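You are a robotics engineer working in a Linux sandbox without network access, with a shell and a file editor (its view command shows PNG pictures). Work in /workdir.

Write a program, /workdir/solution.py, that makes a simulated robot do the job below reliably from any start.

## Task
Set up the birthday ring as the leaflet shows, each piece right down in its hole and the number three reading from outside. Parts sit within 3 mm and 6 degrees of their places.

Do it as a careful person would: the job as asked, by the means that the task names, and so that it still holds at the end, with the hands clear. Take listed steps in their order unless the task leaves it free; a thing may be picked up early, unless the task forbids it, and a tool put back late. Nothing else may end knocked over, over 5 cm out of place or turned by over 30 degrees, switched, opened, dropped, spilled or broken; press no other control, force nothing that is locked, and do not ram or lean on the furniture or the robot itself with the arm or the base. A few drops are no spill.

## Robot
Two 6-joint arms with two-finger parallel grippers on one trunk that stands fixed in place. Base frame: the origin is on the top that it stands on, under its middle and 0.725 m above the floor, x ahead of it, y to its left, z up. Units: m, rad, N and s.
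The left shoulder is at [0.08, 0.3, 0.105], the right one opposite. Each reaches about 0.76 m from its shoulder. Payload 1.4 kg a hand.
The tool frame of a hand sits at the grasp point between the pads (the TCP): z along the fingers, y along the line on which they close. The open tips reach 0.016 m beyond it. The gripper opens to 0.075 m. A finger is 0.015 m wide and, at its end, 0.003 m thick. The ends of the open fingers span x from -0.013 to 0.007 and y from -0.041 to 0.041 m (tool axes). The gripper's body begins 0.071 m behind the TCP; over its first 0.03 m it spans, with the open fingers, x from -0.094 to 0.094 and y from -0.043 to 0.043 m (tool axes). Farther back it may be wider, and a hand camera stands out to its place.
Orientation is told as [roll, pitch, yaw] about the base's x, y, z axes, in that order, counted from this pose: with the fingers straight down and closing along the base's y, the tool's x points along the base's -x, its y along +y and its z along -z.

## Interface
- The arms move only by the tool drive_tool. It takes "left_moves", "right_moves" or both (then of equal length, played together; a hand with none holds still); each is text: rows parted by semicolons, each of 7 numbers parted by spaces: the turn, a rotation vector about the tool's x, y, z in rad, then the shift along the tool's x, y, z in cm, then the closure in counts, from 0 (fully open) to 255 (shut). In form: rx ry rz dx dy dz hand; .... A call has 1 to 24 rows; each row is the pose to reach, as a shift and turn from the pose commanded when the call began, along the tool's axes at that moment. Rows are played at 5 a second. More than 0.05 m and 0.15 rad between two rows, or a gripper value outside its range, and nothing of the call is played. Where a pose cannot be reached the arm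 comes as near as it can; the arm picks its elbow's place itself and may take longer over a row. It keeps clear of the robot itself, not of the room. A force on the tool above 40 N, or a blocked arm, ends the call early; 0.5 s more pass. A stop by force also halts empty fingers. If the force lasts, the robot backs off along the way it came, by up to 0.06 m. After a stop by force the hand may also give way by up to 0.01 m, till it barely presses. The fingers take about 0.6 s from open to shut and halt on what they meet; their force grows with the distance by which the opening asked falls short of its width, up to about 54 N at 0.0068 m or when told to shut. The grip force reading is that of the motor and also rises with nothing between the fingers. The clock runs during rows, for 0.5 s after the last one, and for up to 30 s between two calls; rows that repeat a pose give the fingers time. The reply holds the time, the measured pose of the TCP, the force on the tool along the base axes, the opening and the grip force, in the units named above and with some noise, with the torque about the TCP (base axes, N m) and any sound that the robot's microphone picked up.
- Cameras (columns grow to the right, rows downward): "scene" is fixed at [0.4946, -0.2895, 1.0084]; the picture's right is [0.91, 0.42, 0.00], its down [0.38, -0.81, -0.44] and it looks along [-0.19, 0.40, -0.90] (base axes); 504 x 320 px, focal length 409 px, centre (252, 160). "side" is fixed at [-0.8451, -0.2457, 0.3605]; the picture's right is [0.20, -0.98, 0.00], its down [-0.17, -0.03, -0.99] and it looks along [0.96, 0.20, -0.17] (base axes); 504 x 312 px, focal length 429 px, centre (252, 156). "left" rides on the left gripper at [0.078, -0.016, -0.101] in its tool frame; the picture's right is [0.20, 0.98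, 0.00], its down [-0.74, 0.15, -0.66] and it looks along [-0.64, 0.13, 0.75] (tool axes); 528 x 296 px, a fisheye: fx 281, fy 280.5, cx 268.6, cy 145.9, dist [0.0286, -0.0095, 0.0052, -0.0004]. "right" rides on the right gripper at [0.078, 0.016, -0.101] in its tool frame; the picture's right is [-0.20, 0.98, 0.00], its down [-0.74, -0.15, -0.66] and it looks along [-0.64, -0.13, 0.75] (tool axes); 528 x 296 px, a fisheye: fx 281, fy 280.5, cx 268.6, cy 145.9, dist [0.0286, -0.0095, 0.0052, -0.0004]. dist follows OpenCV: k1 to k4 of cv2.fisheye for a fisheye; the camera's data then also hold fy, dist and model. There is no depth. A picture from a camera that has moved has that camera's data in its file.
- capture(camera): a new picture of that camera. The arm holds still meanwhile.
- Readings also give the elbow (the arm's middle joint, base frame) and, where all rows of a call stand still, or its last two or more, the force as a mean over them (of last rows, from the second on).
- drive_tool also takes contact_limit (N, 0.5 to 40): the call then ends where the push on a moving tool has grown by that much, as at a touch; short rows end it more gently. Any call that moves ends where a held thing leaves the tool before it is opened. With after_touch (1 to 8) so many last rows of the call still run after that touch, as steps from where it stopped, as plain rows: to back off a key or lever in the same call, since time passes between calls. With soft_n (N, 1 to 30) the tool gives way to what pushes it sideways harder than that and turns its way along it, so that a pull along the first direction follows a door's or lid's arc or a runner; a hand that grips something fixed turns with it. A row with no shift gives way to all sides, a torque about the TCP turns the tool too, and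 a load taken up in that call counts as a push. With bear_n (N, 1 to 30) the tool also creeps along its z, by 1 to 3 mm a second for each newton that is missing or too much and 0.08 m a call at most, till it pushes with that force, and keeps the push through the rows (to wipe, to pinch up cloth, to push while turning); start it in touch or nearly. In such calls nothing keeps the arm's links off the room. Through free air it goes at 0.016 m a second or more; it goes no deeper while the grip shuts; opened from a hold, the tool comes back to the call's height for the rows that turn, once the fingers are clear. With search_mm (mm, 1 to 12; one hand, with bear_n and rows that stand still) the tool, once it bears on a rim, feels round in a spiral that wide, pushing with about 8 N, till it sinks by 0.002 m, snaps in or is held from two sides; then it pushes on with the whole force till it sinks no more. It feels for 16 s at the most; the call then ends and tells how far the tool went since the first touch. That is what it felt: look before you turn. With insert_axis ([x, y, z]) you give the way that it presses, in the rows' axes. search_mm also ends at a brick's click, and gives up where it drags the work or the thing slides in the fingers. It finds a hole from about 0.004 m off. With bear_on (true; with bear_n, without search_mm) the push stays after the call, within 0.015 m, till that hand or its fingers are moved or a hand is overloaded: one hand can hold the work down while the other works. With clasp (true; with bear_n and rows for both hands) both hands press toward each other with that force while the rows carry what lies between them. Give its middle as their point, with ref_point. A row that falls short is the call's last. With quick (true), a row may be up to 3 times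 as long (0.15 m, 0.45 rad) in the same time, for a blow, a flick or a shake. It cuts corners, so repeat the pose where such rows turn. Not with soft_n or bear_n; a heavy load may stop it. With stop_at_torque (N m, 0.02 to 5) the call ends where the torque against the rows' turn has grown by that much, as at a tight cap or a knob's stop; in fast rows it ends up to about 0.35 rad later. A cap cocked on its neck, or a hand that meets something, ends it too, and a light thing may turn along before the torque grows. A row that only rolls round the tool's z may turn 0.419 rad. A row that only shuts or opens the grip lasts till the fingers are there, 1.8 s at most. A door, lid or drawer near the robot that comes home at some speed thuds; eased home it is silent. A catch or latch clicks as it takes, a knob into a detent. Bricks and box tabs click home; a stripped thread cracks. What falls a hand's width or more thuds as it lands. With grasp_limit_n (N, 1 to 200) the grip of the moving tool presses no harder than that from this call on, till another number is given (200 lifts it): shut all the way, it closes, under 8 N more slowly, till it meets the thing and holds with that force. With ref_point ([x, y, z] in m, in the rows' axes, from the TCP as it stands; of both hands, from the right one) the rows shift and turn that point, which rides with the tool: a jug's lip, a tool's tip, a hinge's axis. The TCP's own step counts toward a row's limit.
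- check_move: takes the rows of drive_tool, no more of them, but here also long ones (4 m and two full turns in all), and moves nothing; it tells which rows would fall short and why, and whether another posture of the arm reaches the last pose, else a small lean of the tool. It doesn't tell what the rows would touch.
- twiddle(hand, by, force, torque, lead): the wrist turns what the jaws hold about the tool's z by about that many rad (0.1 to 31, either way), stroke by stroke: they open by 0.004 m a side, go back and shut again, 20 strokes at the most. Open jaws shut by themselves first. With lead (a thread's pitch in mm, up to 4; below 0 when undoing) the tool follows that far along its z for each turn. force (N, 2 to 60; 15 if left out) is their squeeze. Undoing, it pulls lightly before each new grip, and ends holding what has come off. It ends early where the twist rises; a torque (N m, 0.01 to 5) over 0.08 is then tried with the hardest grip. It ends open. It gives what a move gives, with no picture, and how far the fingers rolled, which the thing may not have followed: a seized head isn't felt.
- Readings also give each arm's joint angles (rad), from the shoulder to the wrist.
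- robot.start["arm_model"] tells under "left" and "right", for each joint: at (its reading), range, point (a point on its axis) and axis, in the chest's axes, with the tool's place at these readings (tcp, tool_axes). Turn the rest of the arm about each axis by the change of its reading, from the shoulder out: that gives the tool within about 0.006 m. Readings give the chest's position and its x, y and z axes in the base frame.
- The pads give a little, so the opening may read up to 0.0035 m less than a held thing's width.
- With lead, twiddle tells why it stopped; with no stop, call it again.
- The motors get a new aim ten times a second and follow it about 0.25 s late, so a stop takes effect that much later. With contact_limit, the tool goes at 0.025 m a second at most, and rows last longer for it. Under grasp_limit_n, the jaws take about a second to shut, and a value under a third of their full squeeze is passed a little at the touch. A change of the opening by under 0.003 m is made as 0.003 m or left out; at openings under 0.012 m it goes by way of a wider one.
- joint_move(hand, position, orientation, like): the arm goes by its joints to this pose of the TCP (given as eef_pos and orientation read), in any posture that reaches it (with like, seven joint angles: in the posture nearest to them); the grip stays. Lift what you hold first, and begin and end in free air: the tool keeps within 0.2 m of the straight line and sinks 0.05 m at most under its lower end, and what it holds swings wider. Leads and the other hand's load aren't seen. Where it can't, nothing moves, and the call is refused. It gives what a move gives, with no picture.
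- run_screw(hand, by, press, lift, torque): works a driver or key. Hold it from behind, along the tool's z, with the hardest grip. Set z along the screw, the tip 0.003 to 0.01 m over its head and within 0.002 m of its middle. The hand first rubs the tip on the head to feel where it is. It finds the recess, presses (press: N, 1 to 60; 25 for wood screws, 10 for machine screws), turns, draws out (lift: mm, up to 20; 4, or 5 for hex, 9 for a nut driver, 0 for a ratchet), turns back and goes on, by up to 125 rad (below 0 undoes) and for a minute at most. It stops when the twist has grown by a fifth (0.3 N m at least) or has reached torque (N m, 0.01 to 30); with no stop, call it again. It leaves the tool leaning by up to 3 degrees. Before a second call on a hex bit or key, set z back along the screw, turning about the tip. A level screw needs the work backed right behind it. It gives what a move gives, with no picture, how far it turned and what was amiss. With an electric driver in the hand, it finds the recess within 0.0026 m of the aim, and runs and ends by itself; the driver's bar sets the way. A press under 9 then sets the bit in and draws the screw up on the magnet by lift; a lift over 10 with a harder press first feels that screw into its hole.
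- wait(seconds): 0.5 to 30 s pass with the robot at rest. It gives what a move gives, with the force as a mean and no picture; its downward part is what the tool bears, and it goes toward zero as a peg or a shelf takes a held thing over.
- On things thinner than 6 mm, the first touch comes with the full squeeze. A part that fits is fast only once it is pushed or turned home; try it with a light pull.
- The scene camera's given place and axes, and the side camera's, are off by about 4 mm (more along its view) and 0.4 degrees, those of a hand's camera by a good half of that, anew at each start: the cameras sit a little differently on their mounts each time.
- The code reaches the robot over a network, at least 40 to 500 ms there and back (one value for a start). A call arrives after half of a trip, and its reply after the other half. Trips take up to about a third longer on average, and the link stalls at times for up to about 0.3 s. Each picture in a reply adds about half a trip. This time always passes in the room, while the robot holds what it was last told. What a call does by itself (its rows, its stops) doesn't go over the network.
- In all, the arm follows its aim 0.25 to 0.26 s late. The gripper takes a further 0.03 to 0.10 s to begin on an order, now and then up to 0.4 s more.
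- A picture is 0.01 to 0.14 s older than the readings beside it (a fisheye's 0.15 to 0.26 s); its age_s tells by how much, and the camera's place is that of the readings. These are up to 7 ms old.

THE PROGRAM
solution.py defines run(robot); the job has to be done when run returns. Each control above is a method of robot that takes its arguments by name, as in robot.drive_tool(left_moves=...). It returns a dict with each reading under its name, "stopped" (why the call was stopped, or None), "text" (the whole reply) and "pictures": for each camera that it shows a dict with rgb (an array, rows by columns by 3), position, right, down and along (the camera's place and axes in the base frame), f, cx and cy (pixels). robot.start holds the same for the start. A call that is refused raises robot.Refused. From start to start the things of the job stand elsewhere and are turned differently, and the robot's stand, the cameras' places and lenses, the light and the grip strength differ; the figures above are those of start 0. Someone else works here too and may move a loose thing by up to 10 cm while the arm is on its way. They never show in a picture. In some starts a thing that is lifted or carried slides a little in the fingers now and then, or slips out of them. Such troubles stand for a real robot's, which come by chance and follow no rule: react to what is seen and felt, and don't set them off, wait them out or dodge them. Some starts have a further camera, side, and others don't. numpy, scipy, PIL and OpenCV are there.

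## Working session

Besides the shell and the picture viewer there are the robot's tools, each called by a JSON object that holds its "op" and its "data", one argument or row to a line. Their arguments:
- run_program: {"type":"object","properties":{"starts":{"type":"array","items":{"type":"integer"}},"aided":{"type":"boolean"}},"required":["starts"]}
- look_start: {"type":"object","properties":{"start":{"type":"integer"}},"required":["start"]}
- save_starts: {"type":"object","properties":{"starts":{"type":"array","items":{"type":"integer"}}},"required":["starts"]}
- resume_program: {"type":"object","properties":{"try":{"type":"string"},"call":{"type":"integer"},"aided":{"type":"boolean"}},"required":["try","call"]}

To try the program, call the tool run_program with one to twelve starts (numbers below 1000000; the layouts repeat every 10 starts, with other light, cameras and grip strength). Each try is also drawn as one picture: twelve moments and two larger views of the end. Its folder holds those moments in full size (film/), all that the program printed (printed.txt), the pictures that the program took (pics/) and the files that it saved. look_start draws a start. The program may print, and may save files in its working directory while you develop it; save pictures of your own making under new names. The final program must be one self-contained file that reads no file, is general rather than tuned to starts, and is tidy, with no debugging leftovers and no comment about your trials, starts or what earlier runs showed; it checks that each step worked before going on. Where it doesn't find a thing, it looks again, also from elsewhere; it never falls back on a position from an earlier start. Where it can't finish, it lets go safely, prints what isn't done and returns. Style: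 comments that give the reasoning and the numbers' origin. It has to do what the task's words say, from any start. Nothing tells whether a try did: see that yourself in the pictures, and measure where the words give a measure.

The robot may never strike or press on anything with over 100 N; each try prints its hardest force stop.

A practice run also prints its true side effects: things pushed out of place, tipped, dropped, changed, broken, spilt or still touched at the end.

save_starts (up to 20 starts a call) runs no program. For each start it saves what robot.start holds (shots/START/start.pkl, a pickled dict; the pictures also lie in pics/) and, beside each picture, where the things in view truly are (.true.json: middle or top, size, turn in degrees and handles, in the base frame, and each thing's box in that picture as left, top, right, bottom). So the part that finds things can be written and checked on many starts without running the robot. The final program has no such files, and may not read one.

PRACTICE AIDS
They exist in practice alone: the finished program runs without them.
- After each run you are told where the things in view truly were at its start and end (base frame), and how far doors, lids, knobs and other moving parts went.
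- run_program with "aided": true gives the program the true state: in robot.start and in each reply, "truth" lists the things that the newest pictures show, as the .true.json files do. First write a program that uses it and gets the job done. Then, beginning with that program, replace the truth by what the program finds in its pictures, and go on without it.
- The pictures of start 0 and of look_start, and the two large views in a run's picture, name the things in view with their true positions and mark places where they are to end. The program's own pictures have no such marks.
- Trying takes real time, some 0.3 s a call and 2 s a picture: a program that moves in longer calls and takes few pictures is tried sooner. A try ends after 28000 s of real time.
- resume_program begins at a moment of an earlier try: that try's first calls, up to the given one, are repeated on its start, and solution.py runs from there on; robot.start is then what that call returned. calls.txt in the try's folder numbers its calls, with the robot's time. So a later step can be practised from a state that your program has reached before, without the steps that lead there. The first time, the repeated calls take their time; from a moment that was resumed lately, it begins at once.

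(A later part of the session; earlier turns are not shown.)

```bash
cd /workdir && sed -n 480,960p solution.py
```

```text
    change = (colours[:, lag:] - colours[:, :-lag]) / (colours[:, lag:] + colours[:, :-lag] + 0.1) * 2
    strength = np.where(part[:, None] < 0, change.mean(axis=2), np.sqrt(np.mean(change ** 2, axis=2)))
    fading = (tint[:, :-lag] - tint[:, lag:]) * (part[:, None] < shape.coloured)
    return strength, strength.clip(0, 0.7) * (0.25 + np.where(part[:, None] < 0, 0.5, fading).clip(-0.2))


def slide_outline(view, shape, colour, pose, free, reach):
    """Outline points, and where they lie after the shift in the picture that suits best."""
    points, pixels, normals, part = shape.outline(view, pose, spacing=2.5)
    shifts = np.stack(np.meshgrid(span(reach, 1), span(reach, 1)), axis=-1).reshape(-1, 2)
    moved = pixels[:, None] + shifts
    sides = np.concatenate([moved - 1.3 * normals[:, None], moved + 1.3 * normals[:, None]], axis=1)
    _, rank = edge_strength(sample(view.light, sides), sample(view.tints[colour], sides), part, shape, len(shifts))
    score = np.where(view.shows(moved, free), rank, 0.1).mean(axis=0)
    return points, moved[:, np.argmax(score * (1 - 0.2 * np.sum(shifts ** 2, axis=1) / reach ** 2))], normals


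def shape_edges(view, shape, colour, pose, free, reach, spacing=1.5):
    """Outline points in view, the edges found across them, their normals and whether each
    edge is clear."""
    points, pixels, normals, part = shape.outline(view, pose, spacing)
    seen = view.shows(pixels, free)
    if seen.sum() < 8:
        return points[:0], pixels[:0], normals[:0], seen[:0]
    points, pixels, normals, part = points[seen], pixels[seen], normals[seen], part[seen]
    steps, colours = profiles(view, pixels, normals, reach)
    tint = sample(view.tints[colour], pixels[:, None] + steps[None, :, None] * normals[:, None])
    _, rank = edge_strength(colours, tint, part, shape, 4)
    # The place of an edge is that of the steepest change in light itself.
    change = (colours[:, 4:] - colours[:, :-4]) / (colours.mean(axis=1, keepdims=True) + 0.05)
    strength = np.where(part[:, None] < 0, change.mean(axis=2), np.sqrt(np.mean(change ** 2, axis=2)))
    offset, height = peak(steps[2:-2], strength, rank / (1 + (steps[2:-2] / reach) ** 2))
    edges = pixels + offset[:, None] * normals
    return points, edges, normals, (height > 0.12) & view.shows(edges, free)


def fit_shape(view, shape, colour, guess, stiffness, free, start=None, reaches=(4, 2.5, 2, 1.5), slide=10):
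    """A shape's pose in the camera's axes, its information, and the share of the outline in
    view that lies on edges."""
    pose = guess if start is None else start
    if slide:
        pose = fit_to_edges(view, pose, *slide_outline(view, shape, colour, pose, free, slide), guess, stiffness, 4)[0]
    for reach in reaches:
        points, edges, normals, found = shape_edges(view, shape, colour, pose, free, reach)
        if found.sum() < 8:
            return guess, np.zeros((6, 6)), 0.0
        pose, information, miss = fit_to_edges(view, pose, points[found], edges[found], normals[found],
                                               guess, stiffness, max(0.35, reach / 4))
    return pose, information, np.sum(np.abs(miss) < 0.8) / len(points)


# ---------------------------------------------------------------- finding things in a picture

def ring_centres(view, around, reach):
    """Up to three places near a point where the picture shows two circles of the ring's radii, best first."""
    step = 0.002
    x, y = np.meshgrid(*[span(reach + RING_OUTER, step)] * 2)
    places = np.dstack([x + around[0], y + around[1], np.full_like(x, RING_TOP)])
    pixels = view.project(places)
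    level = cv2.GaussianBlur(np.log(sample(view.light, pixels) + 0.02), (0, 0), 0.7)
    # A squared slope keeps an edge's direction but not its sign: the ring is brighter than the
    # table here and darker there. Straight grain cancels out round a circle.
    edge = ((cv2.Sobel(level, -1, 1, 0) + 1j * cv2.Sobel(level, -1, 0, 1)) ** 2).sum(axis=2)
    edge *= view.shows(pixels) / (np.abs(edge) + 1.0)
    x, y = np.meshgrid(*[span(RING_OUTER + 3 * step, step)] * 2)
    score = 1.0
    for radius in (RING_INNER, RING_OUTER - RING_BEVEL / 2):
        band = np.exp(-0.5 * ((np.hypot(x, y) - radius) / step) ** 2)
        kernel = band * np.exp(2j * np.arctan2(y, x)) / band.sum()
        score = score * (cv2.filter2D(edge.real, -1, kernel.real, borderType=cv2.BORDER_CONSTANT)
                         + cv2.filter2D(edge.imag, -1, kernel.imag, borderType=cv2.BORDER_CONSTANT)).clip(0)
    peaks = np.argwhere((score == cv2.dilate(score, np.ones((15, 15)))) & (score > 0.004))
    peaks = peaks[np.argsort(-score[tuple(peaks.T)])[:3]]
    return [places[row, column] * [1, 1, 0] for row, column in peaks]


def ring_turn(view, ring, reach, empty, seated):
    """The ring turned about its middle, as little as will do, till the empty holes lie on dark
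    spots and the seated pieces on their colours; and how well they do, from 0 to 1."""
    angles = span(reach, deg(1))
    turns = np.array([upright([0, 0, 0], angle) for angle in angles])
    poses = inv(view.pose) @ ring @ turns
    scores = [colour_cover(view, kind.seated, kind.colour, poses @ seat, view.free) for kind, seat in seated]
    spots = np.vstack([0.5 * HOLE_RADIUS * circle(12), 1.6 * HOLE_RADIUS * circle(12)])
    for number in empty:
        pixels = view.pixel(each(poses @ hole_frame(number), spots))
        light = sample(view.light, pixels).mean(axis=2)
        darker = 1 - light[:, :12].mean(axis=1) / (np.median(light[:, 12:], axis=1) + 0.02)
        scores.append(np.where(view.shows(pixels[:, :12]).all(axis=1), (darker / 0.7).clip(0, 1), 0.25))
    score = np.mean(scores, axis=0) - 0.15 * np.abs(angles)
    return ring @ turns[np.argmax(score)], score.max()


def match(view, shape, colour, pose):
    """How well a shape at this pose (camera axes) and a patch of its colour cover each other,
    from 0 to 1. Colour just outside the outline counts against it, as in a bigger thing."""
    mask = shape.mask(view, pose, coloured_only=True)
    area = mask.sum()
    if area < 12 or view.shows(view.pixel(apply(pose, shape.core))).mean() < 0.6:
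        return 0.0
    left, top, width, height = cv2.boundingRect(mask.astype(np.uint8))
    margin = 2 + 0.4 * np.sqrt(area)
    window = np.s_[max(0, int(top - margin)):int(top + height + margin) + 1,
                   max(0, int(left - margin)):int(left + width + margin) + 1]
    inside, free = mask[window], view.free[window]
    near = cv2.distanceTransform((~inside).astype(np.uint8), cv2.DIST_L2, 3) < margin
    tint = (2 * view.tints[colour][window] - 0.3).clip(0, 1) * free
    return tint[inside].sum() / ((inside & free).sum() + tint[near & ~inside].sum())


def patches(view, colour):
    """Middles and sizes (pixels) of the patches of a colour. Gaps from highlights are closed."""
    mask = ((view.tints[colour] > 0.4) & view.free).astype(np.uint8)
    mask = cv2.morphologyEx(mask, cv2.MORPH_CLOSE, np.ones((3, 3), np.uint8))
    _, _, stats, middles = cv2.connectedComponentsWithStats(mask)
    return [(middle, area) for middle, area in zip(middles[1:], stats[1:, cv2.CC_STAT_AREA]) if area >= 10]


def laid_over(view, shape, pose, middle):
    """A pose moved over the table till the shape's colour is centred on this pixel."""
    centre = apply(pose, shape.core).mean(axis=0)
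    pose = shifted(pose, view.on_level(middle, centre[2]) - centre)
    rows, columns = np.nonzero(shape.mask(view, inv(view.pose) @ pose, coloured_only=True) & view.free)
    if len(rows):
        spots = view.on_level([middle, [columns.mean(), rows.mean()]], centre[2])
        pose = shifted(pose, spots[0] - spots[1])
    return pose


def sightings(view, kind, wanted):
    """(match, pose) for each patch that could be a piece of this kind standing in a tray, at a
    place for which wanted(place) holds. The best comes first."""
    found, to_camera = [], inv(view.pose)
    for middle, area in patches(view, kind.colour):
        place = view.on_level(middle, 0.03)
        # Every piece shows about 8 square centimetres of its colour; glare may leave little of it.
        size = 8e-4 * (view.focal[0] / np.linalg.norm(place - view.pose[:3, 3])) ** 2
        if not wanted(place) or not 0.1 * size < area < 4 * size:
            continue
        tried = []
        for yaw in [0] if kind.is_round else deg(np.r_[0:360:20]):
            pose = laid_over(view, kind.waiting, upright(TRAY_FLOOR * UP, yaw), middle)
            tried.append((match(view, kind.waiting, kind.colour, to_camera @ pose), pose))
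        found.append(max(tried, key=lambda entry: entry[0]))
    return sorted(found, key=lambda entry: -entry[0])


# The leaflet is a board 0.42 m wide that leans back; it faces its -y, with its foot on its x axis.
LEAFLET_WIDTH, LEAFLET_SLOPE = 0.42, np.array([0.0, 0.16, 0.265])


def on_leaflet(across, up):
    return np.array([a * LEAFLET_WIDTH * heading(0) + u * LEAFLET_SLOPE for a, u in product(across, up)])


def find_leaflet(view, ring):
    """The pose of the big white board that faces the ring, or None."""
    inside = on_leaflet(np.linspace(-0.47, 0.47, 9), np.linspace(0.03, 0.97, 7))
    outside = np.vstack([on_leaflet(np.linspace(-0.5, 0.5, 12), [-0.06]), on_leaflet([-0.55, 0.55], np.r_[0:1:6j])])
    # Under any colour cast, paper is far less saturated than the table round the ring.
    top = view.light.max(axis=2)
    saturation = np.log((top + 0.01) / (view.light.min(axis=2) + 0.01))
    round_ring = view.project(ring[:3, 3] + 0.14 * circle(60))[None]
    white = (4 - 5 * saturation / np.median(sample(saturation, round_ring))).clip(0, 1)
    white *= top > 0.5 * np.median(sample(top, round_ring))
    # The print is closed over; what lies beyond the picture may or may not be white.
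    white = cv2.morphologyEx(white, cv2.MORPH_CLOSE, np.ones((7, 7), np.uint8))
    white = np.pad(white[1:-1, 1:-1], 1, constant_values=0.3)
    best_score, best_pose = 0.4, None
    for yaw in deg(np.r_[0:360:5]):
        poses = inv(view.pose) @ upright(ring[:3, 3], yaw) @ grid(np.eye(4), span(0.25, 0.015), 0.3 + span(0.15, 0.01))
        score = sum(sign * sample(white, view.pixel(each(poses, points))).mean(axis=1)
                    for sign, points in ((1, inside), (-0.7, outside)))
        if score.max() > best_score:
            best_score, best_pose = score.max(), view.pose @ poses[np.argmax(score)]
    return best_pose


# ---------------------------------------------------------------- the hand's own shape

FINGERTIP = np.array([0.0, 0.0, 0.016])
HEEL = np.array([0.005, 0.0, 0.016])          # the tip's back corner, the lowest point of a tilted hand
# Sections of a finger, measured from the hand cameras' pictures (mm, tool axes): z, front and
# back x, and inner and outer face from half the opening.
FINGER = [(16, -7.3, 5, 0.3, 3.3), (-11, -31, 5, 1, 8), (-58.5, -76, 5, 5.2, 28)]


def fingers(opening):
    parts = []
    for side in (1, -1):
        sections = [np.array([[x, side * (500 * opening + y), z] for x in (front, back) for y in (inner, outer)])
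                    for z, front, back, inner, outer in FINGER]
        parts += [np.vstack(pair) / 1000 for pair in zip(sections, sections[1:])]
    return Shape(parts)


def rail_mask(view, mount):
    """What the fingers' rail hides along the picture's lower edge."""
    rail = np.array([[x, y, z] for x in (-0.09, 0.0) for y in span(0.075, 0.015) for z in (-0.056, -0.1)])
    return hull_mask(view, [view.pixel(apply(inv(mount), rail))])


def hand_mask(view, mount, opening):
    return fingers(opening).mask(view, inv(mount), grow=3) | rail_mask(view, mount)


def pivot(angle):
    """A turn about the line of the pinch (tool axes): between two flat fingers there is no other."""
    return frame(FINGERTIP, rot([0, angle, 0])) @ frame(-FINGERTIP)


def tilt_of(held):
    """The tilt of the hand when the piece in it is upright. A pivot adds its angle to this."""
    return np.arctan2(-held[0, 2], -held[2, 2])


def fit_held(view, kind, guess, tool):
    """The pose of the piece in the fingers and the share of its outline on edges; guess and tool
    are poses in the camera's axes. The camera hardly tells a slide from a turn, so the piece
    counts as unmoved unless another pose suits the picture clearly better."""
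    def fit(start, size):
        pinch = apply(inv(start) @ tool, FINGERTIP)
        stiffness = about(pinch, spread(*size * np.array([0.0013, 0.0007, 0.0013, deg(0.8), deg(0.8), deg(0.8)])))
        pose, _, share = fit_shape(view, kind.shape, kind.colour, start, stiffness, view.past_fingers, slide=6)
        count = view.shows(kind.shape.outline(view, pose)[1], view.past_fingers).sum()
        return count * (2 * share - 1), count, share, pose

    unmoved = fit(guess, 1)
    starts = [tool @ pivot(turn) @ inv(tool) @ guess @ frame(slide * UP)
              for turn, slide in product(deg(span(32, 8)), span(0.015, 0.005) - 0.005)]
    moved = max((fit(start, 2) for start in starts), key=lambda entry: entry[0])
    _, _, share, pose = moved if moved[0] > unmoved[0] + 0.25 * unmoved[1] else unmoved
    return pose, share


# ---------------------------------------------------------------- an arm

JOINTS = [0, 1, 3, 4, 5, 6]          # the third entry of the seven is a dummy
FULL_OPENING = 0.075
ROWS_PER_CALL = 24


def closure_for(opening):
    return int(round(255 * (1 - min(opening, FULL_OPENING) / FULL_OPENING)))


class Chain:
    """Kinematics from robot.start["arm_model"]."""

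    def __init__(self, model, chest):
        self.home = np.array(model["at"])[JOINTS]
        self.low, self.high = np.array(model["range"])[JOINTS].T
        self.points = np.array(model["point"])[JOINTS] + chest
        self.axes = unit(np.array(model["axis"])[JOINTS])
        self.tool = frame(np.array(model["tcp"]) + chest,
                          Rotation.from_matrix(np.array(model["tool_axes"]).T).as_matrix())

    def forward(self, angles):
        """The tool's pose, and a point on each joint with its axis."""
        moved, points, axes = np.eye(4), [], []
        for point, axis, turn in zip(self.points, self.axes, angles - self.home):
            points.append(apply(moved, point))
            axes.append(moved[:3, :3] @ axis)
            turned = rot(axis * turn)
            moved = moved @ frame(point - turned @ point, turned)
        return moved @ self.tool, np.array(points), np.array(axes)

    def solve(self, goal, angles=None, margin=0.0):
        """Joint angles for a tool pose, that far from their limits, or None."""
        if angles is None:
            angles = self.home.copy()
            turn = bearing(goal[:3, 3] - self.points[0]) - bearing(self.points[5] - self.points[0])
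            angles[0] += self.axes[0, 2] * wrap(turn)
        for _ in range(30):
            pose, points, axes = self.forward(angles)
            error = np.r_[goal[:3, 3] - pose[:3, 3],
                          0.3 * cv2.Rodrigues(goal[:3, :3] @ pose[:3, :3].T)[0].ravel()]
            if np.linalg.norm(error) < 2e-5:
                return angles
            slope = np.vstack([np.cross(axes, pose[:3, 3] - points).T, 0.3 * axes.T])
            step = np.linalg.solve(slope.T @ slope + 2e-5 * np.eye(6), slope.T @ error)
            step *= min(1.0, 0.5 / np.abs(step).max())
            angles = np.clip(angles + step, self.low + margin, self.high - margin)
        return None


class Arm:
    """Moves a hand by true poses. The readings are off by the joints' zeros and their sag; these
    are learnt from every sight of the ring, which lies level on the table."""

    # Expected sizes: six joint zeros (rad), sag of shoulder, elbow and wrist (rad per m of
    # overhang), and a shift (m) and turn (rad) of the hand for what these leave over.
    ERROR_SIZES = np.r_[deg([0.5, 1, 1, 2, 2, 2.5]), [0.03] * 3, [0.002] * 3, [deg(0.3)] * 3]

    def __init__(self, robot, side):
        self.robot, self.side = robot, side
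        self.reply = robot.start
        self.chain = Chain(robot.start["arm_model"][side], np.array(robot.start["chest position"]))
        self.base = self.chain.points[0] * [1, 1, 0]
        self.command = self.read_pose()
        self.closure, self.lead = 0, None
        self.errors = np.zeros(len(self.ERROR_SIZES))
        self.sights = []
        self.read_mount = self.mount = inv(self.command) @ View(robot.start["pictures"][side]).pose

    def reading(self, name):
        return np.array(self.reply[f"{self.side}_{name}"])

    def read_pose(self):
        axes = Rotation.from_euler("xyz", self.reading("orientation")).as_matrix() @ FINGERS_DOWN
        return frame(self.reading("eef_pos"), axes)

    def angles(self):
        return self.reading("joint angles")[JOINTS]

    def opening(self):
        return float(self.reading("gripper_width"))

    def correction(self, angles, errors=None):
        """From the tool's pose as read to its true pose, in the tool's axes."""
        errors = self.errors if errors is None else errors
        pose, points, axes = self.chain.forward(angles)
        overhang = np.cross(points[5] - points[1:4], -UP) @ axes[1]
        true_angles = angles + errors[:6] + np.r_[0, errors[6:9] * overhang, 0, 0]
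        return inv(pose) @ self.chain.forward(true_angles)[0] @ nudge(errors[9:])

    def find_mount(self, view):
        """The camera's true pose in the tool's axes, from where it sees the fingers."""
        tool, _, share = fit_shape(view, fingers(self.opening()), "dark", inv(self.read_mount),
                                   spread(*[0.002] * 3, *[deg(0.3)] * 3), ~rail_mask(view, self.read_mount))
        if share > 0.6:
            self.mount = inv(tool)

    def is_calibrated(self):
        return len(self.sights) >= 4

    def pose(self):
        return self.read_pose() @ self.correction(self.angles())

    def as_read(self, pose):
        """What the readings will show when the tool truly has this pose."""
        angles = self.chain.solve(pose, self.angles())
        return pose @ inv(self.correction(self.angles() if angles is None else angles))

    def learn(self, view, ring_in_camera, information, placing):
        """Add a sight of the ring and fit the errors anew. Sights with the same placing number
        saw the ring in the same place. Gives the ring's pose."""
        # Play in the gears, which the motors don't see, is about 0.8 mm and 0.2 degrees.
        noise = np.linalg.inv(information + spread(*[0.1] * 6)) + np.diag(np.r_[[8e-4] * 3, [deg(0.2)] * 3] ** 2)
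        weight = np.linalg.cholesky(np.linalg.inv(noise)).T
        self.sights.append((view.read_tool, view.angles, ring_in_camera, weight, placing))
        del self.sights[3:-21]          # the first ones are the most varied; the last ones fit best

        def seen(sight, errors):
            return sight[0] @ self.correction(sight[1], errors) @ self.mount @ sight[2]

        count = len(self.errors)
        places = {}
        for sight in self.sights:
            ring = seen(sight, self.errors)
            places[sight[4]] = np.r_[ring[:2, 3], bearing(ring[:, 0])]
        order = list(places)

        def misses(values):
            parts = [values[:count] / self.ERROR_SIZES]
            for sight in self.sights:
                x, y, yaw = values[count + 3 * order.index(sight[4]):][:3]
                parts.append(sight[3] @ gap(upright([x, y, 0], yaw), seen(sight, values[:count])))
            return np.concatenate(parts)

        values = np.concatenate([self.errors] + list(places.values()))
        miss = misses(values)
        slope = np.array([misses(values + 1e-5 * e) - miss for e in np.eye(len(values))]).T / 1e-5
        for _ in range(3):
            values = values - np.linalg.lstsq(slope, miss, rcond=None)[0]
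            miss = misses(values)
        self.errors = values[:count]
        view.pose = view.read_tool @ self.correction(view.angles) @ self.mount
        x, y, yaw = values[count + 3 * order.index(placing):][:3]
        return upright([x, y, 0], yaw)

    def look(self):
        view = View(self.robot.capture(camera=self.side)["pictures"][self.side])
        if self.mount is self.read_mount:
            self.find_mount(view)
        view.read_tool, view.angles = view.pose @ inv(self.read_mount), self.angles()
        view.pose = view.read_tool @ self.correction(view.angles) @ self.mount
        view.free = ~hand_mask(view, self.mount, self.opening())
        return view

    def play(self, commands, closure=None):
        """Send poses (as read) to the drive. Raises Trouble if the arm is stopped or can't follow."""
        self.closure = self.closure if closure is None else closure
        shortfalls = 0
        while commands:
            rows = [row for start, end in zip([self.command] + commands, commands) for row in self.line(start, end, 1)]
            part, commands = rows[:ROWS_PER_CALL], rows[ROWS_PER_CALL:]
            steps = [gap(self.command, pose) for pose in part]
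            text = "; ".join("%.5f %.5f %.5f %.4f %.4f %.4f %d" % (*s[3:], *100 * s[:3], self.closure) for s in steps)
            self.reply = self.robot.drive_tool(**{self.side + "_moves": text})
            read, fell_short = self.read_pose(), "out of reach" in self.reply["text"]
            # After a stop or a row that falls short, the drive counts on from where the tool is.
            self.command = read if self.reply["stopped"] or fell_short else part[-1]
            shortfalls += fell_short
            if self.reply["stopped"]:
                raise Trouble(f"the arm was stopped: {self.reply['stopped']}")
            if shortfalls > 3:
                raise OutOfReach("the arm can't get there")
            if fell_short:          # leave out the row that it could not reach, and cut that corner
                nearest = np.argmin([np.linalg.norm(gap(read, row) * [1, 1, 1, 0.3, 0.3, 0.3]) for row in part])
                commands = part[nearest + 2:] + commands

    def line(self, start, end, speed):
        """Rows along a straight line, at a share of the 0.05 m and 0.15 rad that a row may have."""
        step = gap(start, end)
        rows = max(np.linalg.norm(step[:3]) / 0.048, np.linalg.norm(step[3:]) / 0.14) / speed
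        rows = max(1, int(np.ceil(rows)))
        return [start @ nudge(step * k / rows) for k in range(1, rows + 1)]

    def move(self, *poses, speed=0.8, rest=1, closure=None):
        """Go through true poses, and hold the last one for so many rows."""
        commands = [self.command]
        for pose in poses:
            commands += self.line(commands[-1], self.as_read(pose), speed)
        self.play(commands[1:] + commands[-1:] * rest, closure)

    def take_lead(self):
        """Note how far the command is ahead of the tool, which weight and friction hold back."""
        read = self.read_pose()
        self.lead = self.command[:3, 3] - read[:3, 3], frame([0, 0, 0], read[:3, :3].T @ self.command[:3, :3])

    def trace(self, poses):
        """One row for each true pose, with the lead last noted."""
        self.play([shifted(self.as_read(pose) @ self.lead[1], self.lead[0]) for pose in poses])

    def follow(self, goal, speed=0.1):
        """Go on from where the tool truly is."""
        self.take_lead()
        self.trace(self.line(self.pose(), goal, speed) + [goal])

    def grip(self, opening):
        """Three rows give the fingers the 0.6 s that they need."""
        self.play([self.command] * 3, closure_for(opening))

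    def radial(self, position):
        return bearing(position[:3] - self.base)

    def distance(self, position):
        return np.linalg.norm((position[:3] - self.base)[:2])

    def reaches(self, pose):
        """With 1 cm to spare for what the camera will find, and 4 degrees in every joint."""
        spare = 0.01 * (heading(self.radial(pose[:3, 3])) + UP)
        return all(self.chain.solve(self.as_read(at), margin=deg(4)) is not None for at in (pose, shifted(pose, spare)))

    def within_reach(self, pose):
        """The pose with the fingers swung outward and the hand turned toward its arm's line, as
        little as will do: the first eases the wrist's pitch, the second its roll."""
        radial = self.radial(pose[:3, 3])
        outward, back = np.cross(heading(radial), UP), -np.sign(wrap(forward(pose) - radial)) * UP
        easings = product(deg(np.r_[0:61:5]), deg([0, 10, 20, 35, 50]))
        for swing, turn in sorted(easings, key=lambda easing: easing[0] + 2 * easing[1]):
            eased = frame(pose[:3, 3], rot(swing * outward) @ rot(turn * back) @ pose[:3, :3])
            if self.reaches(eased):
                return eased
        return pose

    def route(self, goal, height):
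        """Poses that lead up, round the arm's foot at this height, and down to the goal."""
        ends = []
        for pose in (self.pose(), goal):
            top = self.within_reach(shifted(pose, max(0.0, height - pose[2, 3]) * UP))
            angle = self.radial(top[:3, 3])
            ends.append((angle, upright(-rot(-angle * UP) @ self.base, -angle) @ top))
        (first_angle, first), (last_angle, last) = ends
        # The wrist can't roll through the far side, so the hand's own turn goes by way of radial.
        first_yaw, last_yaw = forward(first), forward(last)
        first_axes, last_axes = rot(-first_yaw * UP) @ first[:3, :3], rot(-last_yaw * UP) @ last[:3, :3]
        count = 1 + int(max(abs(last_angle - first_angle), abs(last_yaw - first_yaw)) / deg(12))
        poses = []
        for share in np.linspace(0, 1, count + 1):
```

```bash
cd /workdir && sed -n 960,1400p solution.py
```

```text
        for share in np.linspace(0, 1, count + 1):
            axes = (rot((first_yaw + share * (last_yaw - first_yaw)) * UP) @ first_axes
                    @ rot(share * rotvec(first_axes.T @ last_axes)))
            local = frame(first[:3, 3] + share * (last[:3, 3] - first[:3, 3]), axes)
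            swung = upright(self.base, first_angle + share * (last_angle - first_angle))
            poses.append(self.within_reach(swung @ local))
        return poses + [self.within_reach(goal @ nudge(gap(goal, poses[-1]) / 2)), goal]

    def skin(self, opening):
        """Points all over the hand (tool axes): fingers, body and camera."""
        body = box((-94, 40), (-45, 45), (-71, -130))
        camera = apply(self.mount, box((-18, 18), (-18, 18), (-32, 2)))
        return np.vstack([skin(fingers(opening).parts), skin([body, camera], 0.01)])


# ---------------------------------------------------------------- choosing how to reach

# The robot's mast stands on the base frame's origin; each arm has a foot of its own.
MAST = skin([turned((52, 0), (52, 50), (38, 90)), turned((22, 90), (22, 400))], 0.01)
ARM_FOOT = skin([turned((55, 0), (55, 300))], 0.01)
TURNS = deg(np.r_[-110:111:10])          # of the hand from radial; the wrist rolls 118 degrees each way
# A foot that leans so much dips its low edge into the hole from 2 mm off the middle, where an
# upright one would stand on the rim.
LEAN = deg(13)


def grasp(kind, tilt):
    """The tool in the frame of an upright piece, forward along its x. The fingers pinch with
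    their last few millimetres. Their heels pass the axis by 2.5 mm: enough for the error of the
    approach, yet so little that the camera still sees the piece."""
    hand = hand_pose([0, 0, 0], 0, tilt)
    return shifted(hand, [-0.0025, 0, kind.tip] - apply(hand, HEEL))


def crowding(arm, hand, poses, target, obstacles):
    """A cost that grows as the hand at these poses, or its camera's line of sight to the target,
    comes near other things; zero with 15 mm to spare, infinite with none."""
    points = np.vstack([apply(pose, hand) for pose in poses])
    eyes = np.array([(pose @ arm.mount)[:3, 3] for pose in poses])
    sight = target + np.linspace(0.1, 1, 25)[:, None] * (eyes[0] - target)
    near_hand, near_sight = (min(0.015, obstacles.query(at, distance_upper_bound=0.015)[0].min())
                             for at in (points, sight))
    # A strongly tilted hand brings its camera, 25 mm in radius, down toward the ring and the trays.
    near_hand = min(near_hand, eyes[:, 2].min() - 0.025 - RING_TOP)
    return ((0.015 - near_hand) / 0.003) ** 3 + ((0.015 - near_sight) / 0.005) ** 2 if near_hand > 0 else np.inf


def best(arm, options):
    """Of (cost, poses, choice), the cheapest that the arm reaches: (cost, choice), or None."""
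    for cost, poses, choice in sorted(options, key=lambda option: option[0]):
        if cost < np.inf and all(arm.reaches(pose) for pose in poses):
            return cost, choice
    return None


def awkward(arm, pose):
    """A mild liking for a hand that points along its arm."""
    return (wrap(forward(pose) - arm.radial(pose[:3, 3])) / deg(50)) ** 2


def viewpoint(arm, hand, place, obstacles, turn=0.0, tilt=deg(15)):
    """A pose, as like the wished one as may be, from which the hand camera sees a place on the
    table clear of the fingers: 27 degrees off the tool's axis, where their tips lie at 34."""
    options = []
    for turned_by, tilted, height in product(TURNS[1::2], deg([0, 5, 15, 25, 35]), (0.15, 0.18)):
        yaw = arm.radial(place) + turned_by
        pose = hand_pose(height * UP, yaw, tilted)
        eye = (pose @ arm.mount)[:3, 3]
        pose = shifted(pose, (place - eye) * [1, 1, 0] - eye[2] * np.tan(tilted + deg(27)) * heading(yaw))
        cost = ((turned_by - turn) / deg(30)) ** 2 + ((tilted - tilt) / deg(12)) ** 2 + 10 * height
        near = min(0.035, obstacles.query(apply(pose, hand), distance_upper_bound=0.035)[0].min())
        options.append((cost + ((0.035 - near) / 0.006) ** 3, [pose], pose))
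    found = best(arm, [option for option in options if option[0] < 40])
    return None if found is None else found[1]


def plan_pick(arm, kind, piece, tilt, obstacles, yaws, twist=0.0):
    """(cost, the hand's yaw) for taking hold of an upright piece, and twisting it if need be."""
    hand, options = arm.skin(kind.opening), []
    place = piece[:3, 3]
    for yaw in yaws:
        poses = [upright(place + rise * UP, yaw + turn) @ grasp(kind, tilt)
                 for rise, turn in ((0, 0), (0.025, 0), (0, twist), (0.035, 0))]
        cost = crowding(arm, hand, poses[:3], place + 0.015 * UP, obstacles)
        options.append((cost + awkward(arm, poses[0]), poses, yaw))
    return best(arm, options)


def leaning(mouth, spin, offset, angle=0.0):
    """A piece's pose with its foot at an offset from a mouth, leaning so that the foot's high
    side is toward the mouth's x, and spun about its own axis."""
    return mouth @ frame(offset, rot([0, -angle, 0]) @ rot(spin * UP))


def plan_place(arm, kind, held, hole, obstacles):
    """(cost, (the mouth's turn from the hole's frame, the piece's spin)) for a held piece. It leans
    toward the camera or away from it. The three is to face out of the ring; where the wrist can't
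    roll so far, it goes in askew and is turned with a new grip."""
    hand, options = arm.skin(kind.width + 0.02), []
    place = hole[:3, 3]
    ahead = forward(inv(held))
    if kind.is_round:
        facings = [(arm.radial(place) + turn - ahead - bearing(hole[:, 0]), 0) for turn in TURNS]
    else:
        facings = [(np.pi / 2 + deg(askew), 2 * abs(askew)) for askew in (0, 25, -25, 45, -45, 65, -65)]
    for (facing, cost), side in product(facings, (0, np.pi)):
        turn, spin = facing + ahead + side, -ahead - side
        poses = [leaning(hole @ upright([0, 0, 0], turn), spin, height * UP, angle) @ inv(held)
                 for height, angle in ((0, LEAN), (-kind.depth, 0), (0.025, LEAN))]
        cost += crowding(arm, hand, poses[:2], place, obstacles) + awkward(arm, poses[1])
        # Beyond 35 degrees of tilt the camera sees the hole too flatly.
        cost += (max(0.0, np.arccos(-poses[0][2, 2]) - deg(35)) / deg(4)) ** 2
        options.append((cost, poses, (turn, spin)))
    return best(arm, options)


# ---------------------------------------------------------------- what is where

# How well a piece's pose is known before a fit (m, rad), where it stands loose.
STANDING = spread(0.008, 0.008, 0.004, deg(1.5), deg(1.5), deg(15))
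SIGHTED = spread(0.003, 0.003, 0.0015, deg(1.5), deg(1.5), deg(10))


def seat(kind, hole):
    """Where a piece belongs, in the ring's frame."""
    depth = HOLE_DEPTH + (CUP_DEPTH - HOLDER.height if kind.is_candle else 0)
    return hole_frame(hole) @ upright(-depth * UP, np.pi / 2)


def amiss(off):
    """How much of the 3 mm in height and 6 degrees in turn that the task allows a piece uses up."""
    return np.inf if off is None else max(off[2] / 0.003, abs(off[5]) / deg(6))


def apart(first, second):
    """The level distance between two places."""
    return np.linalg.norm((first - second)[:2])


class Table:
    """What the cameras have shown of the things on the table."""

    def __init__(self, arms):
        self.arms = arms
        self.ring = self.leaflet = None
        self.done = []              # the steps (kind, hole) whose piece is in the ring
        self.loose = []             # (kind, pose) of the other pieces, as a hand camera last saw them

    def mouth(self, kind, hole):
        """The opening that takes a piece: a hole of the ring, or the cup of the holder in it."""
        return self.ring @ hole_frame(hole) @ frame((HOLDER.height - HOLE_DEPTH) * kind.is_candle * UP)

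    def seats(self):
        return [(kind, seat(kind, hole)) for kind, hole in self.done]

    def seated(self):
        return [(kind, self.ring @ pose) for kind, pose in self.seats()]

    def empty_holes(self):
        return sorted(set(range(6)) - {hole for _, hole in self.done})

    def obstacles(self, working, but=None):
        """Everything that a hand has to keep clear of, but for what stands at one place."""
        clouds = [apply(pose, kind.skin) for kind, pose in self.loose + self.seated()
                  if but is None or apart(pose[:3, 3], but) > 0.015]
        clouds += [MAST] + [ARM_FOOT + arm.base for arm in self.arms]
        clouds += [apply(arm.pose(), arm.skin(FULL_OPENING)) for arm in self.arms if arm is not working]
        if self.leaflet is not None:
            clouds.append(apply(self.leaflet, on_leaflet(np.r_[-0.55:0.55:45j], np.r_[0:1:30j])))
        return cKDTree(np.vstack(clouds))

    def in_range(self, place):
        """Could a piece be here? What shows on or behind the leaflet is print, and with its fingers
        down a hand gets about 0.62 m from its arm's foot."""
        if self.leaflet is not None:
            across, behind, _ = apply(inv(self.leaflet), place)
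            if abs(across) < 0.3 + behind and behind > -0.01:
                return False
        return place[0] > -0.1 and any(0.1 < arm.distance(place) < 0.62 for arm in self.arms)

    def unhidden(self, view, things, place=None):
        """The part of a picture that neither the hand nor these things hide; with a place, only
        those that stand before it count."""
        free, eye = view.free.copy(), view.pose[:3, 3]
        for kind, pose in things:
            if place is None or (apart(pose[:3, 3], eye) < apart(place, eye) and apart(pose[:3, 3], place) > 0.015):
                free &= ~kind.seated.mask(view, inv(view.pose) @ pose, 3)
        return free

    def fit_ring(self, view, guess):
        """The ring's pose in the camera's axes, its information, and the share of the outline in
        view that lies on edges. The pale rims are faint in places, so the figures and holders
        count as part of the ring; the candles don't, for they may lean."""
        prior = pose = inv(view.pose) @ guess
        seated = [(kind, guess @ place) for kind, place in self.seats()]
        free = self.unhidden(view, seated)
        pieces = [(kind, place, self.unhidden(view, seated, apply(guess, place[:3, 3])))
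                  for kind, place in self.seats() if not kind.is_candle]
        for reach in (8, 5, 3, 2, 2) if view.fisheye else (3, 2, 2):
            outlines = [ring_edges(view, pose, self.empty_holes(), free, reach)]
            for kind, place, in_view in pieces:
                points, *rest = shape_edges(view, kind.seated, kind.colour, pose @ place, in_view, reach, spacing=3)
                outlines.append((apply(place, points), *rest))
            points, edges, normals, found = (np.concatenate(part) for part in zip(*outlines))
            if found.sum() < 40:
                return prior, np.zeros((6, 6)), 0.0
            pose, information, miss = fit_to_edges(view, pose, points[found], edges[found], normals[found],
                                                   prior, spread(*[0.02] * 3, *[0.06] * 3), max(0.3, reach / 5))
        return pose, information, np.sum(np.abs(miss) < 0.8) / len(points)

    def find_ring(self, view, around, reach):
        """The fit of the ring in a picture, or None. A true one has over half its outline on
        edges, other round things a third."""
        yaw = 0.0 if self.ring is None else bearing(self.ring[:, 0])
        for centre in ring_centres(view, around, reach):
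            # The holes keep their numbers unless the ring has been moved and its pieces say otherwise.
            moved = self.done and apart(centre, self.ring[:3, 3]) > 0.02
            guess, score = ring_turn(view, upright(centre, yaw), np.pi if moved else np.pi / 6,
                                     self.empty_holes(), self.seats())
            fit = self.fit_ring(view, guess)
            if score > 0.3 and fit[2] > 0.55:
                return fit
        return None

    def candidates(self, view, kind):
        """(match, pose) of what looks like a loose piece of this kind, the best first."""
        def wanted(place):
            return (self.in_range(place) and apart(place, view.pose[:3, 3]) < (0.4 if view.fisheye else np.inf)
                    and all(apart(place, pose[:3, 3]) > 0.025 for other, pose in self.seated()
                            if other.colour == kind.colour))

        return [entry for entry in sightings(view, kind, wanted)[:6] if entry[0] > 0.7 * kind.least_match]

    def take_stock(self, view):
        """Note the loose pieces that a hand's picture shows, and give them."""
        seen, to_camera = [], inv(view.pose)
        for kind in dict(step for step in STEPS if step not in self.done):
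            for _, pose in self.candidates(view, kind):
                local, _, share = fit_shape(view, kind.waiting, kind.colour, to_camera @ pose, STANDING, view.free)
                pose = view.pose @ local
                # True pieces have 0.7 of their outline and more on edges, look-alikes under 0.6.
                if (share > 0.66 and match(view, kind.waiting, kind.colour, local) > kind.least_match
                        and all(apart(pose[:3, 3], place[:3, 3]) > 0.02 for other, place in seen if other is kind)):
                    seen.append((kind, pose))

        def still_there(kind, pose):
            if any(other is kind and apart(pose[:3, 3], place[:3, 3]) < 0.025 for other, place in seen):
                return False
            hidden = view.shows(view.project(apply(pose, kind.waiting.core))).mean() < 0.8
            nearby = to_camera @ grid(pose, span(0.012, 0.004), span(0.012, 0.004))
            return hidden or colour_cover(view, kind.waiting, kind.colour, nearby, view.free).max() > 0.15

        self.loose = seen + [entry for entry in self.loose if still_there(*entry)]
        return seen

    def off_seat(self, view, ring, kind, hole, least_in_view=0.6):
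        """How a piece lies off its seat (six numbers), or None where the picture doesn't show it.
        The ring's pose is in the camera's axes."""
        right = ring @ seat(kind, hole)
        free = self.unhidden(view, self.seated(), (view.pose @ right)[:3, 3])
        if view.shows(view.pixel(apply(right, kind.seated.core)), free).mean() < least_in_view:
            return None
        # It may stand higher in its hole, and the three may face any way. Edge on, the three looks
        # much like its mirror image, so facing out and facing in get a fit each.
        starts = [right]
        facings = [[0]] if kind.is_round else deg([np.r_[-90:90:10], np.r_[90:270:10]])
        for yaws, rise in product(facings, (0, 0.004, 0.008, 0.012)):
            guesses = np.array([right @ upright(rise * UP, yaw) for yaw in yaws])
            starts.append(guesses[np.argmax(colour_cover(view, kind.seated, kind.colour, guesses, free))])
        stiffness = spread(0.001, 0.001, 0.005, deg(2), deg(2), deg(10))
        fits = [fit_shape(view, kind.seated, kind.colour, start, stiffness, free, slide=4) for start in starts]
        # Shares scatter by some hundredths, so another pose than the right one has to fit clearly better.
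        other = max(fits[1:], key=lambda fit: fit[2])
        local, _, share = other if other[2] > fits[0][2] + 0.09 else fits[0]
        off = gap(right, local)
        off[5] *= not kind.is_round
        # An empty hole puts under 0.3 of the outline on edges, a piece in it over 0.55.
        return off if share > 0.48 else None


# ---------------------------------------------------------------- the job

# A seated candle with its wick is the tallest thing on the table, 0.115 m. The arm sags up to 1 cm.
CARRY_HEIGHT = 0.135
# Where the foot is aimed, try by try, from the middle of the hole (mm, toward its high side and across).
AIMS = [(0.8, 0), (0.8, 0), (0.8, -1.2), (0.8, 1.2), (2, 0), (-0.4, 0), (2, -1.2), (2, 1.2)]
TWIST = deg(3.5)            # to and fro: past the wrist's friction, yet within the three's 6 degrees
WELL_SEATED = 0.62          # share of the tolerances; the rest is for the camera's error
ATTEMPTS = 6


class Job:
    def __init__(self, robot):
        self.robot = robot
        self.arms = [Arm(robot, side) for side in ("left", "right")]
        self.table = Table(self.arms)
        self.arm = None                         # the one that works
        self.checked = []                       # the steps that have been seen to be right
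        self.placing = 0                        # counts up whenever the ring has moved
        self.kind = self.hole = None            # the step in hand
        self.held = None                        # its piece's pose in the tool's axes, while gripped
        self.tilt = None                        # the hand's, when it took that piece
        self.mouth = self.turn = self.spin = None       # where and how it goes in: see plan_place

    # ---- getting about

    def travel(self, goal, opening=None):
        """Go over everything to a pose. A stop takes 0.25 s to act, so the way down is slow."""
        hang = FINGERTIP[2] + (0 if self.held is None else self.kind.tip)
        *above, halfway, goal = self.arm.route(goal, CARRY_HEIGHT + hang)
        self.arm.move(*above, rest=0, closure=None if opening is None else closure_for(opening))
        self.arm.move(halfway, goal, speed=0.35, rest=2)

    def go_look(self, place, **wish):
        """Take the hand's camera to where it sees a place; false if there is no such pose."""
        hand = self.arm.skin(FULL_OPENING)
        if self.held is not None:
            hand = np.vstack([hand, apply(self.held, self.kind.skin)])
        pose = viewpoint(self.arm, hand, place, self.table.obstacles(self.arm), **wish)
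        if pose is None:
            return False
        try:
            self.travel(pose, FULL_OPENING if self.held is None else None)
        except OutOfReach:
            return False
        return True

    def park(self, arm):
        """Draw an arm in and swing it to its own side."""
        outward = np.sign(arm.base[1]) * deg(35)
        goal = hand_pose(arm.base + 0.26 * heading(outward) + 0.19 * UP, outward, deg(15))
        arm.move(*arm.route(goal, goal[2, 3]))

    def use_arm(self, *places):
        """Work with the arm that is nearer to these places. A change costs a calibration, so keep
        the same one while it has 5 cm of reach to spare."""
        def stretch(arm):
            return max(arm.distance(place) for place in places)

        if self.arm is None or stretch(self.arm) > 0.57:
            self.arm = min(self.arms, key=stretch)
        for arm in self.arms:
            if arm is not self.arm and any(apart(arm.pose()[:3, 3], place) < 0.2 for place in places):
                self.park(arm)
        if not self.arm.is_calibrated():
            self.calibrate()

    def calibrate(self):
        """The fingers tell where the camera sits. Four sights of the ring, from postures as unlike
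        as may be, tell the joints' errors."""
        for turn, tilt in ((0, 15), (-60, 5), (50, 15), (0, 0)):
            self.view_ring(turn=deg(turn), tilt=deg(tilt))

    # ---- looking

    def look(self):
        view = self.arm.look()
        view.past_fingers = view.free
        if self.held is not None:
            view.free = view.free & ~self.kind.shape.mask(view, inv(self.arm.mount) @ self.held, 3)
        return view

    def scene(self):
        return View(self.robot.capture(camera="scene")["pictures"]["scene"])

    def ring_from_afar(self):
        """Find the ring with the scene camera; if an arm hides it, with the arms out of the way."""
        table = self.table
        for arm in [None] + sorted(self.arms, key=lambda arm: arm is not self.arm):
            if arm:
                self.park(arm)
            view = self.scene()
            fit = table.find_ring(view, [0.3, 0], 0.6)
            if fit:
                # That camera judges distance poorly; the table's level gives it better.
                middle = view.on_level(view.pixel(apply(fit[0], RING_TOP * UP)), RING_TOP)
                table.ring = upright(middle * [1, 1, 0], bearing((view.pose @ fit[0])[:, 0]))
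                if table.leaflet is None:
                    table.leaflet = find_leaflet(view, table.ring)
                self.placing += 1
                return
        raise Trouble("the ring is not to be seen")

    def view_ring(self, turn=0.0, tilt=deg(5)):
        """Look at the whole ring with the working hand, and learn from it. Gives the picture
        and the ring's pose in its camera's axes."""
        table = self.table
        for aside in deg([0, 40, -40]):
            if self.go_look(table.ring[:3, 3], turn=turn + aside, tilt=tilt):
                view = self.look()
                fit = table.find_ring(view, table.ring[:3, 3], 0.13)
                if fit:
                    moved = gap(table.ring, view.pose @ fit[0])
                    # A calibrated arm sees it within 4 mm of where it was, any arm within 35.
                    limit = 0.004 if self.arm.is_calibrated() else 0.035
                    self.placing += np.linalg.norm(moved[:2]) > limit or abs(moved[5]) > limit / RING_OUTER
                    table.ring = self.arm.learn(view, fit[0], fit[1], self.placing)
                    return view, fit[0]
            self.ring_from_afar()
        raise Trouble("the hand's camera does not find the ring")

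    def places_to_search(self, kind):
        """(place, the hand's turn): where the piece was last seen, what looks like it from afar,
        these again from other sides, and then all round the ring."""
        table = self.table
        places = sorted((pose[:3, 3] for other, pose in table.loose if other is kind), key=self.arm.distance)
        yield from product(places, [0.0])
        for hidden in (False, True):
            if hidden:
                self.park(self.arm)
            view = self.scene()
            # The small pieces hardly show from afar, but they share a tray with two bright candles.
            for other in [kind] + [BLUE, RED] * (kind.is_candle or kind is HOLDERS):
                for _, pose in table.candidates(view, other)[:2]:
                    if all(apart(pose[:3, 3], place) > 0.04 for place in places):
                        places.append(pose[:3, 3])
                        yield pose[:3, 3], 0.0
        yield from product(places, deg([50, -50]))
        for distance, turn in product((0.42, 0.27), deg([0, 30, -30, 60, -60])):
            place = self.arm.base + distance * heading(self.arm.radial(table.ring[:3, 3]) + turn)
            if table.in_range(place):
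                yield place, 0.0

    def find(self, kind):
        """Look with a hand's camera till it shows a piece of this kind; gives the nearest one."""
        for place, turn in self.places_to_search(kind):
            self.use_arm(place, self.table.ring[:3, 3])
            if self.go_look(place, turn=turn):
                found = [pose for other, pose in self.table.take_stock(self.look()) if other is kind]
                if found:
                    return min(found, key=lambda pose: self.arm.distance(pose[:3, 3]))
        raise Trouble(f"no {kind.name} is to be seen")

    def find_front(self):
        """Number the holes from the front: that is the side from which the three reads in its rack."""
        table = self.table
        three = self.find(NUMBER)
        # Seen edge on, it could be taken for its mirror image: look at its face or its back.
        turn = wrap(bearing(three[:, 1]) - self.arm.radial(three[:3, 3]), np.pi)
        if abs(turn) > deg(50) and self.go_look(three[:3, 3], turn=turn):
            three = next((pose for kind, pose in table.take_stock(self.look()) if kind is NUMBER), three)
```

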